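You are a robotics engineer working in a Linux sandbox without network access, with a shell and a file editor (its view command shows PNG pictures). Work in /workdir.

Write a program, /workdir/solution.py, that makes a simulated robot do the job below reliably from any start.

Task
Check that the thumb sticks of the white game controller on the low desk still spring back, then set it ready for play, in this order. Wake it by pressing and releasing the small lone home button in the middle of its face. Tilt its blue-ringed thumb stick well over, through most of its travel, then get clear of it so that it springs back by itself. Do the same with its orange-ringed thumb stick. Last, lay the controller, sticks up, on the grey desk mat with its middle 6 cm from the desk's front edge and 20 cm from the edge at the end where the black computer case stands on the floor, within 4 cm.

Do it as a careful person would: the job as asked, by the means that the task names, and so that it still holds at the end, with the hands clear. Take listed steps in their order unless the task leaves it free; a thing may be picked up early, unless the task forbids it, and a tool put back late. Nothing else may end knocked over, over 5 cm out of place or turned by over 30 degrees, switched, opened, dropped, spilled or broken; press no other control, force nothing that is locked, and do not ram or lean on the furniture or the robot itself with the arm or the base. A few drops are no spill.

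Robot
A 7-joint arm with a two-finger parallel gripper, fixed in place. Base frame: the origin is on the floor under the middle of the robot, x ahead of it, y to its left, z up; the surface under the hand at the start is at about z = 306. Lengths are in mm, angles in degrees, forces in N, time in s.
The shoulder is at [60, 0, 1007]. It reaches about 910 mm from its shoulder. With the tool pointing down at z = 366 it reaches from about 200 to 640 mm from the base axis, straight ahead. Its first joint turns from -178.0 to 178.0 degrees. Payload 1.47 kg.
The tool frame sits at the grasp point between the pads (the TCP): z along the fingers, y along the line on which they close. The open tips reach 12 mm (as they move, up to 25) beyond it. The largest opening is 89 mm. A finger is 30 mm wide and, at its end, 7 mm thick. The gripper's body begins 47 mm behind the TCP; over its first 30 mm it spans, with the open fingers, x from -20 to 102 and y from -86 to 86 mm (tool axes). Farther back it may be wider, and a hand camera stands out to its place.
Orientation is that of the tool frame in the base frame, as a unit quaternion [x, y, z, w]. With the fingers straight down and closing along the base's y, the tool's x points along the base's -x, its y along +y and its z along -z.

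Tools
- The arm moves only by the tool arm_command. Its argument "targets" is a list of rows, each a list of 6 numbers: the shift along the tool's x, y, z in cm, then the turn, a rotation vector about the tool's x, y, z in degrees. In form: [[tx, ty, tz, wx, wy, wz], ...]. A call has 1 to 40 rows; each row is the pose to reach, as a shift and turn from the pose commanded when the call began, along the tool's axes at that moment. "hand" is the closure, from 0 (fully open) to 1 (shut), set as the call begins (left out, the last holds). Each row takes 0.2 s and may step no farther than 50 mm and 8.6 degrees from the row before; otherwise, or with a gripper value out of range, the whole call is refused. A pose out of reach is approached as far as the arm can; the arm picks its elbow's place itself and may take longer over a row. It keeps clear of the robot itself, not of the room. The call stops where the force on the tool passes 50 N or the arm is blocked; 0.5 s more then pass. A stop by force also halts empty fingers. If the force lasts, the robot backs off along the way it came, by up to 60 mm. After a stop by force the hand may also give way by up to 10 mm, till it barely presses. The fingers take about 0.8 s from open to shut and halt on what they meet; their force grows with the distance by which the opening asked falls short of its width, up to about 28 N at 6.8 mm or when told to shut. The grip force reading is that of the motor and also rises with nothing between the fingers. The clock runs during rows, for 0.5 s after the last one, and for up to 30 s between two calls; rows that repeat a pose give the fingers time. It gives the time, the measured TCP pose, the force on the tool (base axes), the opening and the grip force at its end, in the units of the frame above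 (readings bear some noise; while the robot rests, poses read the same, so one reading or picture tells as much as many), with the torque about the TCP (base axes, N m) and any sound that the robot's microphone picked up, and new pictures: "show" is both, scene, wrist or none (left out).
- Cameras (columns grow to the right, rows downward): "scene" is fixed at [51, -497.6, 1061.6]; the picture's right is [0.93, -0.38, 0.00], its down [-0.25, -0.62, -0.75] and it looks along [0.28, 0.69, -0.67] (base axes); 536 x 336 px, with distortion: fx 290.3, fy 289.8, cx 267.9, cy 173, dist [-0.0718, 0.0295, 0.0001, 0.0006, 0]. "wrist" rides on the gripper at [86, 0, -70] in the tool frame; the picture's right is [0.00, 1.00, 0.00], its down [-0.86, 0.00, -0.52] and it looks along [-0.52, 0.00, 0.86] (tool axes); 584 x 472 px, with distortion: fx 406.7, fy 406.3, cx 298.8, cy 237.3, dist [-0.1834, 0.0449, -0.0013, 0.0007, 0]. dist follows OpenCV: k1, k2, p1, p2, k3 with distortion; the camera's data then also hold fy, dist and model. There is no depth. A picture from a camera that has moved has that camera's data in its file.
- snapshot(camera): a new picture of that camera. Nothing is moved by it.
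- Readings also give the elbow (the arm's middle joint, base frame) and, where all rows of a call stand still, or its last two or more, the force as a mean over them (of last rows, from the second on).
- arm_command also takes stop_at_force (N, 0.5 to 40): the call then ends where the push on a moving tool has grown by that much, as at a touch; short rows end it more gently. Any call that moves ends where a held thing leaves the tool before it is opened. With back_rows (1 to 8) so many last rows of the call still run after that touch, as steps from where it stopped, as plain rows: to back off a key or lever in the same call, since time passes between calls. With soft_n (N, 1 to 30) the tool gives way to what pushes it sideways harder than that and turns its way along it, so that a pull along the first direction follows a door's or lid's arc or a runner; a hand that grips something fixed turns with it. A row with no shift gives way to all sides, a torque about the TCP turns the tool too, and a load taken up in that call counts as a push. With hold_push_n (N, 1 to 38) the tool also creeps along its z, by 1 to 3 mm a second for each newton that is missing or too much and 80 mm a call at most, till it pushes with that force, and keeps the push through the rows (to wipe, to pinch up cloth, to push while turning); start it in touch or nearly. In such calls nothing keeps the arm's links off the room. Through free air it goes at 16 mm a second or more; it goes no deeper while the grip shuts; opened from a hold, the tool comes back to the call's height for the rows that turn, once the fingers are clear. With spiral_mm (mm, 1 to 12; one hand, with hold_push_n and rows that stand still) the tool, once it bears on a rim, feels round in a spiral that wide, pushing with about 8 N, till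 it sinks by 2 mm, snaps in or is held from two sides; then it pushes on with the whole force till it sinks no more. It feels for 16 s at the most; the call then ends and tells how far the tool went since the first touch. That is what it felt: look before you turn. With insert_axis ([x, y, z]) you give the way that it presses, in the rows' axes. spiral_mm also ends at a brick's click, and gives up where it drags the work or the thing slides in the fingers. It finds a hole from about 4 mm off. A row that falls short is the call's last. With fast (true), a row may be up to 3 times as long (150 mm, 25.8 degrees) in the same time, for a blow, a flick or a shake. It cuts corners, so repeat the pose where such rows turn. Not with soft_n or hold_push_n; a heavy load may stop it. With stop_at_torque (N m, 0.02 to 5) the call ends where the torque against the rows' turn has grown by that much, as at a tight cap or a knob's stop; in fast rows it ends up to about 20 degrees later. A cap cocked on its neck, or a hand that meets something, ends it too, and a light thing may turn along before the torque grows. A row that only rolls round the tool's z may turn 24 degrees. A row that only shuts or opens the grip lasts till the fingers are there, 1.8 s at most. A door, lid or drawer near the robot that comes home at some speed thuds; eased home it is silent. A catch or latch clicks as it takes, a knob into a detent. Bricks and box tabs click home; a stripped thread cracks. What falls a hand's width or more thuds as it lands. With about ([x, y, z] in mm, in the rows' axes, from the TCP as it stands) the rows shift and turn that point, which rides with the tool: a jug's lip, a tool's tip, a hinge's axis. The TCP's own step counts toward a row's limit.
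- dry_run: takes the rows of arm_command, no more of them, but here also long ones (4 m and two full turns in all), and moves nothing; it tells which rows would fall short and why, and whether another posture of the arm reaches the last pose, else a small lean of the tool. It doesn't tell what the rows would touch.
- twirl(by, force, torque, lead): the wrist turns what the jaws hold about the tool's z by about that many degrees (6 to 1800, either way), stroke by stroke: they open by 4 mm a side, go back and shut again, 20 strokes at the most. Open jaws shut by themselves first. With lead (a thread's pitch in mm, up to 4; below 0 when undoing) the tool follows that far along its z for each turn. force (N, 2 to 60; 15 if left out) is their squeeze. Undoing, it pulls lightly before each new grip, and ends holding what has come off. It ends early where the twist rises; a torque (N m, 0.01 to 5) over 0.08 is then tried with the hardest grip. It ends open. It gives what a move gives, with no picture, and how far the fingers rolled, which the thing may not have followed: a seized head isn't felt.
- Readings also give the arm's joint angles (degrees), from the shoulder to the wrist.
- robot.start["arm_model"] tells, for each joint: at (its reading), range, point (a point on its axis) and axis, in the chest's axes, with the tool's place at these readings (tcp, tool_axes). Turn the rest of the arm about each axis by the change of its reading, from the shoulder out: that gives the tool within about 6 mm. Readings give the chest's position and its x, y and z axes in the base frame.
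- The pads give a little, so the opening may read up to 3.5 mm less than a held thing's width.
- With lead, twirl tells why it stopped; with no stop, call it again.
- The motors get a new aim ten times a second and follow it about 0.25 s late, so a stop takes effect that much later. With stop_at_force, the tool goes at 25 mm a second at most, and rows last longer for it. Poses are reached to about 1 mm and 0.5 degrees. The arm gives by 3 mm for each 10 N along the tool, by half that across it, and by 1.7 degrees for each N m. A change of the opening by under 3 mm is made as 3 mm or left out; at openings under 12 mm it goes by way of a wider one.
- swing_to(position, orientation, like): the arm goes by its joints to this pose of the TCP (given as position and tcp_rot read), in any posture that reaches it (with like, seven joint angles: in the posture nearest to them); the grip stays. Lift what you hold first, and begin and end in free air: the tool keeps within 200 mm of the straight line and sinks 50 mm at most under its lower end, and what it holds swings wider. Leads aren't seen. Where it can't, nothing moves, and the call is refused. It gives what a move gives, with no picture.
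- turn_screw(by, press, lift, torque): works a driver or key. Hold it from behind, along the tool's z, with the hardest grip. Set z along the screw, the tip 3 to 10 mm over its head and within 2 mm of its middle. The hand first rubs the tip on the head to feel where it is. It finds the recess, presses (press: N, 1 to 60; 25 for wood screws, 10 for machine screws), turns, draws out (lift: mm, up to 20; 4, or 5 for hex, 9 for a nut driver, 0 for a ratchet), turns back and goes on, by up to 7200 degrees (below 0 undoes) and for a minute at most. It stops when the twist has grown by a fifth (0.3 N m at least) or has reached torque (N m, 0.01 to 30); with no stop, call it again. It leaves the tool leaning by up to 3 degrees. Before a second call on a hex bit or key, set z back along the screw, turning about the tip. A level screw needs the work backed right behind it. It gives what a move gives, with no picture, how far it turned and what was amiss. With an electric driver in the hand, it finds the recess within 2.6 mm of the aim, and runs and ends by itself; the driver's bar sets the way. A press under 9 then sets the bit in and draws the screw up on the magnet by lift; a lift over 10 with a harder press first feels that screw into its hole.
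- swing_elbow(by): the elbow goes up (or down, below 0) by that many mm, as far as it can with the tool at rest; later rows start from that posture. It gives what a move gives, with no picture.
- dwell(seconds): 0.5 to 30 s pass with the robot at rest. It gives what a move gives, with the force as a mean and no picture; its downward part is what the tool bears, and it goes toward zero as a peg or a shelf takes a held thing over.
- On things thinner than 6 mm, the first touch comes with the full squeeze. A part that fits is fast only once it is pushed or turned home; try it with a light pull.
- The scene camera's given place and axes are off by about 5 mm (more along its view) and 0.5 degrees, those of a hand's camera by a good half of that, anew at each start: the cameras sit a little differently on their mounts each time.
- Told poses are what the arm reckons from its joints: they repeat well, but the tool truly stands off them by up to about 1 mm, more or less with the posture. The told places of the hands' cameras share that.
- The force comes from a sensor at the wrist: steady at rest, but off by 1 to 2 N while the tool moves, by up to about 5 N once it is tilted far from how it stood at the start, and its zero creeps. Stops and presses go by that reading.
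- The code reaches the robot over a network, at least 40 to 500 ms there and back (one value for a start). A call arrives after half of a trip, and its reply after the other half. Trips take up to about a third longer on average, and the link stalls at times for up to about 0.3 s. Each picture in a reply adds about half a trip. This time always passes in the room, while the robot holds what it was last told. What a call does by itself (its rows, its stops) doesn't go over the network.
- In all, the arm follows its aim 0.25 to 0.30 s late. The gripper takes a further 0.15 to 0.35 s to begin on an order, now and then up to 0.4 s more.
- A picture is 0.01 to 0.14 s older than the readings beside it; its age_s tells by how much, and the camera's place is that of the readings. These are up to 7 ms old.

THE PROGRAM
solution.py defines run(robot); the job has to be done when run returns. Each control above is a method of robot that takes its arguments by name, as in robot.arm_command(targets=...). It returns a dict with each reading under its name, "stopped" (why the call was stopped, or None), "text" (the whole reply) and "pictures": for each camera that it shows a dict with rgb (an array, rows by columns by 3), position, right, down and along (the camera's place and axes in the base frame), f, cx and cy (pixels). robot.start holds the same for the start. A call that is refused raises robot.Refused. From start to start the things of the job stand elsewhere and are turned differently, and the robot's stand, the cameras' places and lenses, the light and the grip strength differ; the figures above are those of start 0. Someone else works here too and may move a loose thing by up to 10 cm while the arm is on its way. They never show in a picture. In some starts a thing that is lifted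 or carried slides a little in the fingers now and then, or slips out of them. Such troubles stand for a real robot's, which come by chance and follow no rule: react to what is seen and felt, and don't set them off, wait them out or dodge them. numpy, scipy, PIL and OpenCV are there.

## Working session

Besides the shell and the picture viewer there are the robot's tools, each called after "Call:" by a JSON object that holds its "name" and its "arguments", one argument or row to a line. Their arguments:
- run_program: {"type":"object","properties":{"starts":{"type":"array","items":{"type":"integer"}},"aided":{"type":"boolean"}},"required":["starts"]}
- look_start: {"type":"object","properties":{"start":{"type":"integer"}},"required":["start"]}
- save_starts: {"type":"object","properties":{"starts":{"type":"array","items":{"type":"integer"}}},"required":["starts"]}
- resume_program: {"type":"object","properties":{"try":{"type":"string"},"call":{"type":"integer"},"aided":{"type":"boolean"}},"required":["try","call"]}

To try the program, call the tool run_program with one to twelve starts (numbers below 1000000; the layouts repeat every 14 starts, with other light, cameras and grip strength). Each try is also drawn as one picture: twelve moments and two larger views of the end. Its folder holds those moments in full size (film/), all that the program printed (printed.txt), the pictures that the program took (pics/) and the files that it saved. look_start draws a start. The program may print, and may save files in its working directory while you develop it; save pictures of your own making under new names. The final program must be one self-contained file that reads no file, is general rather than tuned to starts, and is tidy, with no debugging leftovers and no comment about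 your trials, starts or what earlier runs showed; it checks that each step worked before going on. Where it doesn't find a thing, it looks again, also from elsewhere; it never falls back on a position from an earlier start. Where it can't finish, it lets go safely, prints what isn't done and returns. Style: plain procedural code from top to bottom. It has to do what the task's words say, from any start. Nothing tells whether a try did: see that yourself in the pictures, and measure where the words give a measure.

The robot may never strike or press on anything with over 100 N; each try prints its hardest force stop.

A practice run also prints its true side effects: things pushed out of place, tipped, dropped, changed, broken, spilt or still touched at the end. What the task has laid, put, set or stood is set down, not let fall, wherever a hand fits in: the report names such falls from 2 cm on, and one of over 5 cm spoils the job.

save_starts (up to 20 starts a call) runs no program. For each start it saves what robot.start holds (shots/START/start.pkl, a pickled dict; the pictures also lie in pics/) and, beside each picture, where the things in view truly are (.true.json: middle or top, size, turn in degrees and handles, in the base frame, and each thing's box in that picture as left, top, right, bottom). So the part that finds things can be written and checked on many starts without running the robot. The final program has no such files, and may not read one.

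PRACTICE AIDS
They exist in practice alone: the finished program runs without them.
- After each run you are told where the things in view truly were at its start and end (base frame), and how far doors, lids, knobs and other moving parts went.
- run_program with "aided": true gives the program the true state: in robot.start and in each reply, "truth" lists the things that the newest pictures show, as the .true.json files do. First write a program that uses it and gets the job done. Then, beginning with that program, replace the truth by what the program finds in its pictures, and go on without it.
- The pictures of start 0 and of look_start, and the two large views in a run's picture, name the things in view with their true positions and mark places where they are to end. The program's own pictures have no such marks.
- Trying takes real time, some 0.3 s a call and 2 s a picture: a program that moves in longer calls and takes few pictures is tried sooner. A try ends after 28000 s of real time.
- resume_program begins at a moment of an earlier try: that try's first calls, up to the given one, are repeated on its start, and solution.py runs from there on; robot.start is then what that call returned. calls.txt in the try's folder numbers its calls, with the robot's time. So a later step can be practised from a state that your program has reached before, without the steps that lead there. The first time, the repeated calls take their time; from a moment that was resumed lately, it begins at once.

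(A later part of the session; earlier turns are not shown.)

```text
open 60.5 [493.0, 176.8, 375.2] -45 [28, 89, -2, 86, 26, 5, 47] [0.36, 0.11, -0.14] 67.1   [-0.4, -1.5] [482.0, 165.0, 330.0] -45.0 0 
open 63.5 [493.4, 175.9, 351.0] -45 [28, 94, -2, 80, 25, 6, 48] [0.02, 0.02, 0.19] 67.1   [-0.4, -1.5] [482.0, 165.0, 330.0] -45.0 0 
shut 65.8 [494.7, 177.9, 352.5] -45 [28, 94, -2, 80, 25, 6, 48] [0.4, 1.42, 3.26] 57.2   [-0.4, -0.2] [481.0, 163.0, 330.0] -45.0 0 
lift 68.1 [492.3, 173.9, 359.2] -45 [28, 93, -2, 83, 26, 5, 48] [0.21, -0.05, -2.08] 57.2   [-0.3, -0.2] [479.0, 160.0, 337.0] -45.0 1 
carry 73.1 [583.2, 83.8, 361.9] -45 [16, 98, -7, 65, 21, 18, 42] [0.24, 0.05, -2.28] 57.2   [-0.3, -0.1] [569.0, 69.0, 340.0] -45.0 1 
down 76.3 [583.4, 83.9, 352.8] -45 [16, 100, -6, 62, 21, 18, 42] [0.2, -0.2, -1.6] 57.2 stopped in row 12: the force on the tool changed b  [-0.2, -0.1] [570.0, 70.0, 331.0] -45.0 0 
open 78.6 [583.8, 83.7, 352.5] -45 [16, 101, -7, 62, 21, 19, 42] [0.26, 0.0, 0.08] 67.1   [-0.2, -0.1] [570.0, 70.0, 330.0] -45.0 0 
up 81.6 [584.1, 84.1, 441.4] -45 [16, 81, -6, 85, 22, 15, 39] [-0.04, -0.02, 0.02] 67.1   [-0.2, -0.1] [570.0, 70.0, 330.0] -45.0 0

start 20: the program ran to its end; ended at 82 s after 31 calls; force stops 0; side effects: none; picture: runs/008_start20/film.png
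truly, at the start (base frame, mm): controller home button middle [464.0, 147.0, 351.0], slid to -0.0 (shut 0.0, open 2.0); blue thumb stick middle [433.0, 159.0, 360.0], turned to -0.0 degrees (shut 0.0, open 22.0); orange thumb stick middle [473.0, 118.0, 360.0], turned to -0.0 degrees (shut 0.0, open 22.0); game controller middle [445.0, 127.0, 330.0], turned -45.0 degrees; desk mat top [559.0, 14.0, 309.0], turned -45.0 degrees; controller one button middle [487.0, 102.0, 351.0], slid to -0.0 (shut 0.0, open 2.0); controller three button middle [488.0, 114.0, 351.0], slid to -0.0 (shut 0.0, open 2.0); controller two button middle [499.0, 103.0, 351.0], slid to -0.0 (shut 0.0, open 2.0); controller four button middle [500.0, 115.0, 351.0], slid to -0.0 (shut 0.0, open 2.0); direction pad middle [426.0, 178.0, 351.0], slid to -0.0 (shut 0.0, open 2.0); next bumper middle [505.0, 132.0, 346.0], slid to -0.0 (shut 0.0, open 1.0); back bumper middle [449.0, 188.0, 346.0], slid to -0.0 (shut 0.0, open 1.0); monitor screen middle [581.0, 283.0, 524.0], turned to -0.0 degrees (shut -4.0, open 15.0); second alt key middle [512.0, 167.0, 332.0], slid to -0.0 (shut 0.0, open 4.0); function key middle [529.0, 150.0, 332.0], slid to -0.0 (shut 0.0, open 4.0); second control key middle [546.0, 132.0, 332.0], slid to -0.0 (shut 0.0, open 4.0)
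truly, at the end (base frame, mm): controller home button middle [547.0, 60.0, 351.0], slid to -0.0 (shut 0.0, open 2.0); blue thumb stick middle [516.0, 72.0, 360.0], turned to -0.2 degrees (shut 0.0, open 22.0); orange thumb stick middle [557.0, 32.0, 360.0], turned to -0.1 degrees (shut 0.0, open 22.0); game controller middle [528.0, 41.0, 330.0], turned -45.0 degrees; desk mat top [559.0, 14.0, 309.0], turned -45.0 degrees; controller three button middle [572.0, 27.0, 351.0], slid to -0.0 (shut 0.0, open 2.0); controller one button middle [571.0, 15.0, 351.0], slid to -0.0 (shut 0.0, open 2.0); controller four button middle [584.0, 28.0, 351.0], slid to -0.0 (shut 0.0, open 2.0); controller two button middle [583.0, 16.0, 351.0], slid to -0.0 (shut 0.0, open 2.0); next bumper middle [589.0, 45.0, 346.0], slid to -0.0 (shut 0.0, open 1.0); direction pad middle [509.0, 91.0, 351.0], slid to -0.0 (shut 0.0, open 2.0); back bumper middle [532.0, 101.0, 346.0], slid to -0.0 (shut 0.0, open 1.0); throttle trigger middle [595.0, 46.0, 337.0], slid to -0.0 (shut 0.0, open 4.0); brake trigger middle [533.0, 108.0, 337.0], slid to -0.0 (shut 0.0, open 4.0); forward arrow key middle [592.0, 85.0, 332.0], slid to -0.0 (shut 0.0, open 4.0); down arrow key middle [579.0, 98.0, 332.0], slid to -0.0 (shut 0.0, open 4.0)
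truly, parts that move: controller home button slides from 0 (shut) to 2 (open) mm: -0 at the start, -0 to -0 on the way, -0 at the end; blue thumb stick turns from 0 (shut) to 22 (open) degrees: -0 at the start, -0.8 to 21.5 on the way, -0.2 at the end; orange thumb stick turns from 0 (shut) to 22 (open) degrees: -0 at the start, -1.4 to 22 on the way, -0.1 at the end; controller one button slides from 0 (shut) to 2 (open) mm: -0 at the start, -0 to -0 on the way, -0 at the end; controller three button slides from 0 (shut) to 2 (open) mm: -0 at the start, -0 to -0 on the way, -0 at the end; controller two button slides from 0 (shut) to 2 (open) mm: -0 at the start, -0 to -0 on the way, -0 at the end; controller four button slides from 0 (shut) to 2 (open) mm: -0 at the start, -0 to -0 on the way, -0 at the end; direction pad slides from 0 (shut) to 2 (open) mm: -0 at the start, -0 to -0 on the way, -0 at the end
.5, 147.0, 409.9] -45 [17, 81, -1, 102, -22, -3, 84] [-0.17, -0.47, 0.67] 0.0   [-0.0, -0.0] [445.0, 127.0, 330.0] -45.0 0 
over 43.6 [414.8, 148.8, 404.6] -45 [24, 81, -4, 109, -19, -11, 87] [0.12, -0.53, -0.02] 0.0   [-0.0, -0.0] [445.0, 127.0, 330.0] -45.0 0 
behind 45.6 [414.7, 149.1, 382.4] -45 [22, 85, -3, 105, -19, -11, 86] [0.43, -0.26, 0.09] 0.0   [-0.0, -0.0] [445.0, 127.0, 330.0] -45.0 0 
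push 48.3 [424.2, 158.4, 382.5] -45 [22, 85, -2, 103, -19, -8, 86] [-0.13, -0.96, 0.05] 0.0  thud [21.5, -0.0] [445.0, 127.0, 330.0] -45.0 0 
up 50.2 [424.1, 158.3, 407.8] -45 [23, 80, -3, 108, -19, -9, 86] [0.28, -0.41, 0.06] 0.0   [-0.8, -0.0] [445.0, 128.0, 330.0] -46.0 0 
over 51.9 [454.5, 110.1, 404.3] -46 [14, 81, -2, 105, -21, -6, 81] [0.15, -0.47, -0.07] 0.0   [-0.8, -0.0] [445.0, 128.0, 330.0] -46.0 0 
behind 53.8 [453.9, 109.3, 382.8] -46 [14, 86, -3, 101, -20, -7, 81] [0.4, -0.18, 0.1] 0.0   [-0.8, -0.0] [445.0, 128.0, 330.0] -46.0 0 
push 56.7 [464.4, 119.3, 382.3] -46 [14, 86, -1, 98, -20, -4, 80] [0.12, -1.21, 0.19] 0.0  thud [-0.5, 22.0] [445.0, 128.0, 330.0] -46.0 0 
up 58.6 [464.4, 119.3, 407.2] -46 [15, 81, -2, 103, -20, -5, 80] [0.46, -0.25, 0.0] 0.0   [-0.4, -1.4] [446.0, 129.0, 330.0] -45.0 0 
open 60.7 [457.6, 140.7, 420.7] -45 [18, 78, -2, 106, -19, -4, 81] [0.18, -0.27, 0.28] 66.8   [-0.4, -1.4] [446.0, 129.0, 330.0] -45.0 0 
open 62.4 [457.2, 140.2, 374.4] -45 [17, 87, -1, 97, -18, -4, 80] [0.27, -0.36, -0.21] 66.8   [-0.4, -1.4] [446.0, 129.0, 330.0] -45.0 0 
open 65.2 [457.3, 140.1, 351.1] -45 [17, 92, -1, 91, -17, -3, 80] [0.42, -0.32, 0.16] 66.8   [-0.4, -1.4] [446.0, 129.0, 330.0] -45.0 0 
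shut 67.4 [458.2, 140.8, 351.9] -45 [17, 92, -1, 91, -17, -4, 80] [1.32, 0.66, 2.68] 57.2   [-0.4, -0.2] [444.0, 127.0, 330.0] -45.0 0 
lift 69.9 [456.5, 139.8, 360.5] -45 [17, 90, -1, 94, -17, -3, 80] [0.05, -0.18, -2.41] 57.2   [-0.4, -0.2] [442.0, 125.0, 339.0] -45.0 0 
carry 75.0 [549.4, 47.7, 362.0] -45 [-2, 94, 4, 77, -26, 10, 69] [0.08, -1.37, 0.02] 57.2   [-0.3, -0.1] [528.0, 41.0, 330.0] -45.0 0 
down 76.4 [548.5, 48.1, 361.6] -45 [-2, 94, 4, 77, -26, 10, 69] [0.1, -0.6, -2.3] 57.2 stopped in row 3: the force on the tool changed by  [-0.2, -0.1] [527.0, 41.0, 330.0] -45.0 0 
open 78.7 [549.5, 47.8, 361.9] -45 [-1, 94, 4, 77, -26, 10, 68] [-0.12, -0.33, -0.23] 67.2   [-0.2, -0.1] [528.0, 41.0, 330.0] -45.0 0 
up 81.5 [548.7, 48.0, 440.9] -45 [-1, 78, 4, 94, -26, 8, 70] [0.03, -0.38, 0.07] 67.2   [-0.2, -0.1] [528.0, 41.0, 330.0] -45.0 0

start 26: the program ran to its end; ended at 78 s after 31 calls; force stops 0; side effects: none; picture: runs/008_start26/film.png
truly, at the start (base frame, mm): blue thumb stick middle [433.0, 229.0, 360.0], turned to -0.0 degrees (shut 0.0, open 22.0); orange thumb stick middle [473.0, 189.0, 360.0], turned to -0.0 degrees (shut 0.0, open 22.0); game controller middle [445.0, 198.0, 330.0], turned -45.0 degrees; desk mat top [559.0, 85.0, 309.0], turned -45.0 degrees; controller one button middle [487.0, 172.0, 351.0], slid to -0.0 (shut 0.0, open 2.0); controller two button middle [499.0, 173.0, 351.0], slid to -0.0 (shut 0.0, open 2.0); decimal key middle [621.0, 125.0, 332.0], slid to -0.0 (shut 0.0, open 4.0); controller three button middle [488.0, 185.0, 351.0], slid to -0.0 (shut 0.0, open 2.0); controller four button middle [500.0, 185.0, 351.0], slid to -0.0 (shut 0.0, open 2.0); keypad zero key middle [608.0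, 138.0, 332.0], slid to -0.0 (shut 0.0, open 4.0); keypad enter key middle [640.0, 118.0, 333.0], slid to -0.0 (shut 0.0, open 4.0); mouse middle [686.0, 62.0, 329.0], turned -54.0 degrees; forward arrow key middle [592.0, 155.0, 332.0], slid to -0.0 (shut 0.0, open 4.0); keypad three key middle [634.0, 138.0, 333.0], slid to -0.0 (shut 0.0, open 4.0); down arrow key middle [579.0, 168.0, 332.0], slid to -0.0 (shut 0.0, open 4.0); keypad two key middle [621.0, 151.0, 333.0], slid to -0.0 (shut 0.0, open 4.0)
truly, at the end (base frame, mm): controller home button middle [554.0, 124.0, 351.0], slid to -0.0 (shut 0.0, open 2.0); blue thumb stick middle [523.0, 136.0, 360.0], turned to -0.2 degrees (shut 0.0, open 22.0); orange thumb stick middle [563.0, 96.0, 360.0], turned to -0.0 degrees (shut 0.0, open 22.0); game controller middle [535.0, 105.0, 330.0], turned -45.0 degrees; desk mat top [559.0, 85.0, 309.0], turned -45.0 degrees; controller three button middle [578.0, 92.0, 351.0], slid to -0.0 (shut 0.0, open 2.0); controller one button middle [577.0, 80.0, 351.0], slid to -0.0 (shut 0.0, open 2.0); controller four button middle [590.0, 93.0, 351.0], slid to -0.0 (shut 0.0, open 2.0); direction pad middle [515.0, 155.0, 351.0], slid to -0.0 (shut 0.0, open 2.0); controller two button middle [589.0, 80.0, 351.0], slid to -0.0 (shut 0.0, open 2.0); next bumper middle [595.0, 109.0, 346.0], slid to -0.0 (shut 0.0, open 1.0); back bumper middle [539.0, 166.0, 346.0], slid to -0.0 (shut 0.0, open 1.0); throttle trigger middle [602.0, 110.0, 337.0], slid to -0.0 (shut 0.0, open 4.0); brake trigger middle [539.0, 172.0, 337.0], slid to -0.0 (shut 0.0, open 4.0); forward arrow key middle [592.0, 155.0, 332.0], slid to -0.0 (shut 0.0, open 4.0); down arrow key middle [579.0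, 168.0, 332.0], slid to -0.0 (shut 0.0, open 4.0)
truly, parts that move: blue thumb stick turns from 0 (shut) to 22 (open) degrees: -0 at the start, -1.2 to 22 on the way, -0.2 at the end; orange thumb stick turns from 0 (shut) to 22 (open) degrees: -0 at the start, -0 to 22 on the way, -0 at the end; controller one button slides from 0 (shut) to 2 (open) mm: -0 at the start, -0 to -0 on the way, -0 at the end; controller two button slides from 0 (shut) to 2 (open) mm: -0 at the start, -0 to -0 on the way, -0 at the end; decimal key slides from 0 (shut) to 4 (open) mm: -0 at the start, -0 to -0 on the way, -0 at the end; controller three button slides from 0 (shut) to 2 (open) mm: -0 at the start, -0 to -0 on the way, -0 at the end; controller four button slides from 0 (shut) to 2 (open) mm: -0 at the start, -0 to -0 on the way, -0 at the end; keypad zero key slides from 0 (shut) to 4 (open) mm: -0 at the start, -0 to -0 on the way, -0 at the end
 [445.0, 198.0, 330.0] -45.0 0 
up 35.4 [462.4, 217.8, 409.8] -45 [31, 82, 0, 97, 16, 1, 60] [0.21, -0.04, 0.38] 0.0   [-0.0, -0.0] [445.0, 198.0, 330.0] -45.0 0 
over 37.0 [414.7, 219.9, 404.6] -45 [34, 81, 1, 104, 18, -5, 61] [0.29, -0.02, 0.04] 0.0   [-0.0, -0.0] [445.0, 198.0, 330.0] -45.0 0 
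behind 39.0 [414.7, 220.1, 383.0] -45 [34, 86, 2, 99, 18, -5, 61] [0.25, -0.03, -0.05] 0.0   [-0.0, -0.0] [445.0, 198.0, 330.0] -45.0 0 
push 41.8 [424.5, 229.4, 381.9] -45 [34, 86, 1, 96, 18, -2, 61] [-0.47, -0.14, 0.1] 0.0  thud [22.0, -0.0] [445.0, 198.0, 330.0] -45.0 0 
up 43.7 [424.9, 229.8, 407.1] -45 [34, 81, 1, 101, 19, -3, 61] [0.11, 0.02, 0.07] 0.0   [-1.2, -0.0] [445.0, 200.0, 330.0] -47.0 0 
over 45.5 [454.1, 181.3, 405.0] -47 [27, 82, 1, 101, 17, -3, 57] [0.57, 0.0, 0.13] 0.0   [-1.2, -0.0] [445.0, 200.0, 330.0] -47.0 0 
behind 47.4 [453.7, 181.8, 382.4] -47 [27, 86, 1, 96, 17, -2, 58] [0.46, 0.17, -0.04] 0.0   [-1.2, -0.0] [445.0, 200.0, 330.0] -47.0 0 
push 50.4 [464.8, 191.1, 382.4] -47 [28, 87, 0, 93, 17, 1, 58] [-0.78, -0.37, 0.36] 0.0  thud [-0.3, 22.0] [445.0, 200.0, 331.0] -47.0 1 
up 52.4 [464.0, 191.3, 407.7] -47 [28, 82, 0, 99, 17, -1, 57] [0.29, -0.05, -0.08] 0.0   [-0.3, 0.0] [446.0, 200.0, 330.0] -45.0 0 
open 54.5 [457.3, 210.8, 419.7] -45 [31, 80, 0, 100, 18, 1, 59] [0.31, 0.1, 0.13] 67.2   [-0.3, 0.0] [446.0, 200.0, 330.0] -45.0 0 
open 56.2 [456.9, 211.6, 375.3] -45 [31, 88, 0, 91, 17, 1, 58] [0.46, 0.21, -0.23] 67.2   [-0.3, 0.0] [446.0, 200.0, 330.0] -45.0 0 
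open 59.3 [458.3, 211.6, 351.2] -45 [31, 93, 0, 85, 17, 2, 59] [0.2, 0.0, -0.05] 67.2   [-0.3, 0.0] [446.0, 200.0, 330.0] -45.0 0 
shut 61.6 [459.4, 212.7, 352.5] -46 [31, 93, 0, 85, 17, 2, 59] [1.41, 1.91, 1.46] 57.2   [-0.3, -0.0] [445.0, 198.0, 330.0] -45.0 0 
lift 64.0 [457.2, 210.1, 359.8] -45 [31, 91, -1, 87, 17, 1, 59] [0.28, -0.02, -2.25] 57.2   [-0.2, -0.0] [443.0, 195.0, 338.0] -45.0 1 
carry 69.1 [549.5, 120.0, 361.2] -44 [18, 95, -3, 74, 13, 11, 50] [0.35, -0.07, -2.21] 57.2   [-0.2, -0.0] [535.0, 105.0, 339.0] -44.0 0 
down 72.3 [548.7, 119.4, 352.6] -45 [17, 97, -2, 72, 13, 11, 50] [0.3, 0.0, -2.0] 57.2 stopped in row 11: the force on the tool changed b  [-0.2, -0.0] [535.0, 105.0, 330.0] -45.0 0 
open 74.6 [548.9, 119.6, 352.5] -45 [18, 97, -3, 72, 13, 12, 50] [0.23, 0.04, -0.13] 67.2   [-0.2, -0.0] [535.0, 105.0, 330.0] -45.0 0 
up 77.6 [549.4, 119.3, 440.8] -45 [18, 79, -2, 92, 14, 10, 49] [0.17, 0.05, -0.01] 67.2   [-0.2, -0.0] [535.0, 105.0, 330.0] -45.0 0

start 38: the program ran to its end; ended at 75 s after 31 calls; force stops 0; side effects: none; picture: runs/008_start38/film.png
truly, at the start (base frame, mm): controller home button middle [464.0, 217.0, 351.0], slid to -0.0 (shut 0.0, open 2.0); blue thumb stick middle [433.0, 229.0, 360.0], turned to -0.0 degrees (shut 0.0, open 22.0); orange thumb stick middle [473.0, 189.0, 360.0], turned to -0.0 degrees (shut 0.0, open 22.0); game controller middle [445.0, 198.0, 330.0], turned -45.0 degrees; desk mat top [559.0, 85.0, 309.0], turned -45.0 degrees; monitor screen middle [581.0, 354.0, 524.0], turned to -0.0 degrees (shut -4.0, open 15.0); controller one button middle [487.0, 173.0, 351.0], slid to -0.0 (shut 0.0, open 2.0); controller three button middle [488.0, 185.0, 351.0],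 slid to -0.0 (shut 0.0, open 2.0); controller two button middle [499.0, 173.0, 351.0], slid to -0.0 (shut 0.0, open 2.0); controller four button middle [500.0, 185.0, 351.0], slid to -0.0 (shut 0.0, open 2.0); next bumper middle [505.0, 202.0, 346.0], slid to -0.0 (shut 0.0, open 1.0); direction pad middle [426.0, 248.0, 351.0], slid to -0.0 (shut 0.0, open 2.0); back bumper middle [449.0, 259.0, 346.0], slid to -0.0 (shut 0.0, open 1.0); function key middle [529.0, 221.0, 332.0], slid to -0.0 (shut 0.0, open 4.0); brake trigger middle [449.0, 265.0, 337.0], slid to -0.0 (shut 0.0, open 4.0); second alt key middle [512.0, 237.0, 332.0], slid to -0.0 (shut 0.0, open 4.0)
truly, at the end (base frame, mm): controller home button middle [554.0, 123.0, 351.0], slid to -0.0 (shut 0.0, open 2.0); blue thumb stick middle [522.0, 135.0, 360.0], turned to -0.2 degrees (shut 0.0, open 22.0); orange thumb stick middle [563.0, 95.0, 360.0], turned to -0.1 degrees (shut 0.0, open 22.0); game controller middle [534.0, 104.0, 330.0], turned -45.0 degrees; desk mat top [559.0, 85.0, 309.0], turned -45.0 degrees; controller three button middle [578.0, 91.0, 351.0], slid to -0.0 (shut 0.0, open 2.0); controller four button middle [590.0, 91.0, 351.0], slid to -0.0 (shut 0.0, open 2.0); controller one button middle [577.0, 79.0, 351.0], slid to -0.0 (shut 0.0, open 2.0); direction pad middle [515.0, 154.0, 351.0], slid to -0.0 (shut 0.0, open 2.0); next bumper middle [595.0, 108.0, 346.0], slid to -0.0 (shut 0.0, open 1.0); controller two button middle [589.0, 79.0, 351.0], slid to -0.0 (shut 0.0, open 2.0); back bumper middle [538.0, 165.0, 346.0], slid to -0.0 (shut 0.0, open 1.0); throttle trigger middle [601.0, 109.0, 337.0], slid to -0.0 (shut 0.0, open 4.0); brake trigger middle [539.0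, 171.0, 337.0], slid to -0.0 (shut 0.0, open 4.0); forward arrow key middle [591.0, 155.0, 332.0], slid to -0.0 (shut 0.0, open 4.0); down arrow key middle [579.0, 169.0, 332.0], slid to -0.0 (shut 0.0, open 4.0)
truly, parts that move: controller home button slides from 0 (shut) to 2 (open) mm: -0 at the start, -0 to -0 on the way, -0 at the end; blue thumb stick turns from 0 (shut) to 22 (open) degrees: -0 at the start, -1.2 to 22 on the way, -0.2 at the end; orange thumb stick turns from 0 (shut) to 22 (open) degrees: -0 at the start, -1.5 to 22 on the way, -0.1 at the end; monitor screen turns from -4 (shut) to 15 (open) degrees: -0 at the start, -0 to -0 on the way, -0 at the end; controller one button slides from 0 (shut) to 2 (open) mm: -0 at the start, -0 to -0 on the way, -0 at the end; controller three button slides from 0 (shut) to 2 (open) mm: -0 at the start, -0 to -0 on the way, -0 at the end; controller two button slides from 0 (shut) to 2 (open) mm: -0 at the start, -0 to -0 on the way, -0 at the end; controller four button slides from 0 (shut) to 2 (open) mm: -0 at the start, -0 to -0 on the way, -0 at the end
, 330.0] -45.0 0 
up 37.4 [462.0, 218.0, 409.7] -45 [35, 82, -2, 95, 35, 3, 45] [-0.6, 0.07, 0.37] 0.0   [-0.0, -0.0] [445.0, 198.0, 330.0] -45.0 0 
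over 38.8 [414.4, 220.4, 405.2] -45 [36, 82, 2, 102, 37, -4, 44] [-0.55, 0.04, 0.13] 0.0   [-0.0, -0.0] [445.0, 198.0, 330.0] -45.0 0 
behind 40.5 [414.8, 219.5, 381.9] -45 [36, 86, 2, 97, 36, -4, 45] [-0.24, 0.23, -0.08] 0.0   [-0.0, -0.0] [445.0, 198.0, 330.0] -45.0 0 
push 43.1 [425.1, 229.5, 382.0] -45 [38, 86, 0, 94, 37, -1, 46] [-0.91, -0.5, 0.19] 0.0  thud [22.0, 0.0] [445.0, 199.0, 330.0] -46.0 0 
up 44.8 [425.4, 229.1, 407.3] -46 [37, 82, 1, 100, 37, -2, 46] [-0.11, 0.29, 0.09] 0.0   [-1.2, -0.0] [445.0, 199.0, 330.0] -46.0 0 
over 46.3 [453.5, 180.8, 404.9] -46 [30, 82, 1, 99, 35, -2, 41] [-0.15, 0.03, 0.04] 0.0   [-1.2, -0.0] [445.0, 199.0, 330.0] -46.0 0 
behind 48.0 [454.1, 180.9, 382.8] -46 [30, 86, 1, 94, 34, -1, 42] [-0.21, 0.18, -0.06] 0.0   [-1.2, -0.0] [445.0, 199.0, 330.0] -46.0 0 
push 50.6 [464.9, 189.8, 382.4] -46 [32, 87, -1, 92, 34, 2, 43] [-0.5, -0.61, -0.11] 0.0  thud [-0.3, 22.0] [445.0, 200.0, 330.0] -46.0 0 
up 52.3 [464.5, 190.6, 407.5] -46 [31, 82, -1, 97, 35, 1, 43] [-0.38, 0.07, -0.22] 0.0   [-0.3, -1.5] [446.0, 200.0, 330.0] -45.0 0 
open 54.2 [457.2, 211.3, 419.6] -45 [35, 80, -2, 98, 35, 3, 44] [-0.29, 0.25, 0.1] 67.3   [-0.3, -1.5] [446.0, 200.0, 330.0] -45.0 0 
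open 55.6 [457.6, 211.0, 374.6] -45 [34, 89, -1, 89, 34, 3, 45] [-0.12, 0.31, -0.22] 67.3   [-0.3, -1.5] [446.0, 200.0, 330.0] -45.0 0 
open 58.3 [457.8, 211.2, 351.2] -45 [36, 94, -2, 83, 34, 4, 47] [-0.4, 0.19, 0.13] 67.3   [-0.3, -1.5] [446.0, 200.0, 330.0] -45.0 0 
shut 60.8 [459.0, 212.5, 353.1] -45 [35, 93, -2, 84, 34, 3, 46] [0.21, 1.51, 3.05] 57.4   [-0.3, -0.2] [445.0, 198.0, 330.0] -45.0 0 
lift 63.0 [456.7, 210.3, 359.7] -45 [35, 92, -2, 86, 34, 3, 46] [-0.15, 0.06, -2.09] 57.4   [-0.3, -0.1] [442.0, 196.0, 337.0] -45.0 1 
carry 67.8 [548.5, 118.5, 360.7] -45 [22, 96, -7, 73, 29, 13, 40] [-0.3, -0.12, -2.43] 57.4   [-0.2, -0.1] [534.0, 104.0, 338.0] -45.0 1 
down 70.5 [548.1, 118.3, 353.6] -45 [22, 97, -6, 71, 29, 13, 40] [-0.4, 0.4, -2.1] 57.4 stopped in row 10: the force on the tool changed b  [-0.2, -0.1] [534.0, 104.0, 331.0] -45.0 0 
open 72.5 [548.6, 118.8, 353.4] -44 [22, 97, -7, 71, 29, 14, 40] [-0.23, 0.25, -0.09] 67.3   [-0.2, -0.1] [534.0, 104.0, 330.0] -45.0 0 
up 75.3 [549.6, 118.6, 441.3] -45 [23, 79, -6, 91, 30, 12, 37] [-0.31, 0.0, 0.08] 67.3   [-0.2, -0.1] [534.0, 104.0, 330.0] -45.0 0

start 50: the program ran to its end; ended at 73 s after 31 calls; force stops 0; side effects: none; picture: runs/008_start50/film.png
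truly, at the start (base frame, mm): blue thumb stick middle [468.0, 194.0, 360.0], turned to -0.0 degrees (shut 0.0, open 22.0); orange thumb stick middle [508.0, 154.0, 360.0], turned to -0.0 degrees (shut 0.0, open 22.0); game controller middle [480.0, 163.0, 330.0], turned -45.0 degrees; desk mat top [594.0, 50.0, 309.0], turned -45.0 degrees; headset middle [321.0, 396.0, 370.0], turned -45.0 degrees; lamp cord middle [152.0, 455.0, 359.0]; control key middle [419.0, 336.0, 332.0], slid to -0.0 (shut 0.0, open 4.0); shift key middle [439.0, 342.0, 333.0], slid to -0.0 (shut 0.0, open 4.0); menu key middle [435.0, 319.0, 332.0], slid to -0.0 (shut 0.0, open 4.0); caps lock key middle [449.0, 358.0, 334.0], slid to -0.0 (shut 0.0, open 4.0); tab key middle [461.0, 373.0, 335.0], slid to -0.0 (shut 0.0, open 4.0); alt key middle [451.0, 303.0, 332.0], slid to -0.0 (shut 0.0, open 4.0); letter z key middle [460.0, 320.0, 333.0], slid to -0.0 (shut 0.0, open 4.0); letter a key middle [467.0, 340.0, 334.0], slid to -0.0 (shut 0.0, open 4.0); accent key middle [471.0, 389.0, 336.0], slid to -0.0 (shut 0.0, open 4.0); letter q key middle [477.0, 356.0, 335.0], slid to -0.0 (shut 0.0, open 4.0)
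truly, at the end (base frame, mm): controller home button middle [582.0, 96.0, 351.0], slid to -0.0 (shut 0.0, open 2.0); blue thumb stick middle [551.0, 108.0, 360.0], turned to -0.2 degrees (shut 0.0, open 22.0); orange thumb stick middle [591.0, 67.0, 360.0], turned to -0.2 degrees (shut 0.0, open 22.0); game controller middle [563.0, 77.0, 330.0], turned -45.0 degrees; desk mat top [594.0, 50.0, 309.0], turned -45.0 degrees; controller three button middle [606.0, 63.0, 351.0], slid to -0.0 (shut 0.0, open 2.0); controller one button middle [605.0, 51.0, 351.0], slid to -0.0 (shut 0.0, open 2.0); controller four button middle [618.0, 64.0, 351.0], slid to -0.0 (shut 0.0, open 2.0); controller two button middle [617.0, 52.0, 351.0], slid to -0.0 (shut 0.0, open 2.0); next bumper middle [623.0, 81.0, 346.0], slid to -0.0 (shut 0.0, open 1.0); direction pad middle [544.0, 127.0, 351.0], slid to -0.0 (shut 0.0, open 2.0); back bumper middle [567.0, 137.0, 346.0], slid to -0.0 (shut 0.0, open 1.0); throttle trigger middle [630.0, 81.0, 337.0], slid to -0.0 (shut 0.0, open 4.0); brake trigger middle [568.0, 144.0, 337.0], slid to -0.0 (shut 0.0, open 4.0); forward arrow key middle [627.0, 120.0, 332.0], slid to -0.0 (shut 0.0, open 4.0); down arrow key middle [614.0, 133.0, 332.0], slid to -0.0 (shut 0.0, open 4.0)
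truly, parts that move: blue thumb stick turns from 0 (shut) to 22 (open) degrees: -0 at the start, -1.1 to 21.8 on the way, -0.2 at the end; orange thumb stick turns from 0 (shut) to 22 (open) degrees: -0 at the start, -1.2 to 20.5 on the way, -0.2 at the end; control key slides from 0 (shut) to 4 (open) mm: -0 at the start, -0 to -0 on the way, -0 at the end; shift key slides from 0 (shut) to 4 (open) mm: -0 at the start, -0 to -0 on the way, -0 at the end; menu key slides from 0 (shut) to 4 (open) mm: -0 at the start, -0 to -0 on the way, -0 at the end; caps lock key slides from 0 (shut) to 4 (open) mm: -0 at the start, -0 to -0 on the way, -0 at the end; tab key slides from 0 (shut) to 4 (open) mm: -0 at the start, -0 to -0 on the way, -0 at the end; alt key slides from 0 (shut) to 4 (open) mm: -0 at the start, -0 to -0 on the way, -0 at the end
3.0, 330.0] -45.0 0 
up 37.6 [497.1, 184.0, 409.5] -45 [29, 83, -2, 92, 26, 6, 48] [-0.07, -0.23, 0.14] 0.0   [-0.0, -0.0] [480.0, 163.0, 330.0] -45.0 0 
over 39.0 [449.9, 184.3, 405.0] -45 [29, 82, 1, 100, 27, -2, 47] [-0.06, -0.3, 0.05] 0.0   [-0.0, -0.0] [480.0, 163.0, 330.0] -45.0 0 
behind 40.6 [449.5, 184.7, 382.3] -45 [29, 86, 1, 96, 27, -2, 47] [0.48, -0.43, -0.08] 0.0   [-0.0, -0.0] [480.0, 163.0, 330.0] -45.0 0 
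push 43.3 [459.4, 194.4, 382.7] -45 [31, 87, 0, 93, 27, 0, 49] [-0.45, -0.29, 0.02] 0.0  thud [21.8, -0.0] [480.0, 163.0, 330.0] -45.0 0 
up 44.9 [460.2, 194.1, 408.3] -45 [31, 82, 0, 98, 28, 0, 48] [0.04, -0.36, -0.17] 0.0   [-1.1, -0.0] [480.0, 164.0, 330.0] -46.0 0 
over 46.4 [489.0, 145.8, 404.5] -46 [23, 83, -1, 96, 26, 2, 44] [0.26, -0.41, -0.34] 0.0   [-1.1, -0.0] [480.0, 164.0, 330.0] -46.0 0 
behind 48.0 [489.5, 146.3, 382.5] -46 [24, 87, -1, 91, 25, 1, 44] [0.27, -0.27, -0.31] 0.0   [-1.1, -0.0] [480.0, 164.0, 330.0] -46.0 0 
push 50.5 [499.0, 154.6, 382.2] -46 [25, 88, -2, 88, 25, 4, 45] [-0.77, -0.66, -0.56] 0.0  thud [-0.4, 20.5] [480.0, 164.0, 330.0] -46.0 0 
up 52.1 [499.4, 155.4, 407.5] -46 [25, 83, -2, 94, 26, 4, 45] [0.11, -0.24, -0.14] 0.0   [-0.4, -1.2] [481.0, 164.0, 330.0] -46.0 0 
open 54.0 [492.6, 175.1, 420.5] -46 [28, 80, -2, 96, 27, 4, 47] [0.14, -0.31, -0.21] 67.5   [-0.4, -1.2] [481.0, 164.0, 330.0] -46.0 0 
open 55.4 [491.8, 174.9, 375.1] -46 [28, 89, -2, 86, 26, 5, 48] [0.51, -0.02, -0.54] 67.5   [-0.4, -1.2] [481.0, 164.0, 330.0] -46.0 0 
open 58.2 [493.2, 175.1, 350.9] -46 [28, 94, -2, 80, 26, 6, 48] [0.44, -0.22, -0.11] 67.5   [-0.4, -1.2] [481.0, 164.0, 330.0] -46.0 0 
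shut 60.2 [493.2, 175.5, 352.1] -46 [28, 94, -3, 81, 26, 5, 49] [1.07, 1.35, 1.84] 57.1   [-0.3, -0.4] [478.0, 162.0, 330.0] -46.0 0 
lift 62.3 [493.3, 174.8, 359.9] -46 [28, 93, -2, 82, 26, 6, 48] [0.35, -0.48, -2.2] 57.1   [-0.3, -0.3] [478.0, 161.0, 338.0] -46.0 1 
carry 67.1 [583.6, 83.6, 360.6] -45 [16, 99, -6, 64, 21, 18, 42] [-0.69, 0.43, 0.38] 57.1   [-0.2, -0.2] [563.0, 77.0, 330.0] -45.0 0 
down 68.4 [583.8, 83.8, 360.4] -45 [16, 99, -7, 64, 21, 18, 42] [-0.4, -0.1, 0.1] 57.1 stopped in row 3: the force on the tool changed by  [-0.2, -0.2] [563.0, 77.0, 330.0] -45.0 0 
open 70.4 [583.6, 83.8, 360.4] -45 [16, 99, -6, 65, 21, 17, 42] [0.31, 0.11, 0.01] 67.5   [-0.2, -0.2] [563.0, 77.0, 330.0] -45.0 0 
up 73.2 [584.3, 83.2, 440.9] -45 [16, 81, -6, 84, 22, 15, 39] [0.24, 0.02, -0.12] 67.5   [-0.2, -0.2] [563.0, 77.0, 330.0] -45.0 0
```

```bash
cd /workdir; python3 - <<'E'
import pickle,cv2,numpy as np,glob
rowsI=[]
for s in [0,2,3,10,15,19,20,26,38,50]:
    L=pickle.load(open(f'runs/008_start{s}/log.pkl','rb'))
    seen={};moved=set()
    for tag,r in L:
        if tag=='shut':break
        for t in r['truth']:
            c=np.array(t.get('centre',t.get('top')))
            if t['name'] in seen and np.abs(c-seen[t['name']]).max()>9: moved.add(t['name'])
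            seen.setdefault(t['name'],c)
    D=dict(L[::-1])
    print(s,moved,[t for t,r in L if 'short' in r['text']],'touch',D['touch']['position'][2],D['touch'].get('heard'),D['touch']['wrist_force'][2],[round(D[k]['joint angles'][6]) for k in('first','s0','s1','s-1','c1','c2')])
    if s in(3,15,19,38): rowsI.append(np.hstack([cv2.resize(D[k]['pictures']['wrist']['rgb'],None,fx=.6,fy=.6,interpolation=cv2.INTER_AREA) for k in('first','s0','s1','s-1','c1')]))
cv2.imwrite('dev/a.png',np.vstack(rowsI)[...,::-1])
E
```

```text
0 set() [] touch 377.0 click, click, click 1.5 [-132, 54, 66, 43, 64, -7]
2 set() [] touch 377.0 click, click 1.4 [115, 95, 90, 105, 97, 26]
3 set() [] touch 377.0 click 1.2 [-22, 168, 138, 152, 134, 70]
10 set() [] touch 377.5 click 1.5 [-74, 80, 78, 93, 85, 13]
15 set() [] touch 377.1 click 1.1 [-95, 176, 145, 163, 139, 67]
19 set() [] touch 376.9 click 1.4 [-96, 86, 83, 93, 88, 15]
20 set() [] touch 377.2 click 1.3 [-93, 176, 160, 134, 118, 58]
26 set() [] touch 377.2 click 1.3 [118, 95, 89, 106, 94, 26]
38 set() [] touch 377.0 click 1.3 [-100, 82, 79, 92, 85, 12]
50 set() [] touch 377.3 click 1.3 [-73, 86, 82, 94, 88, 15]
```

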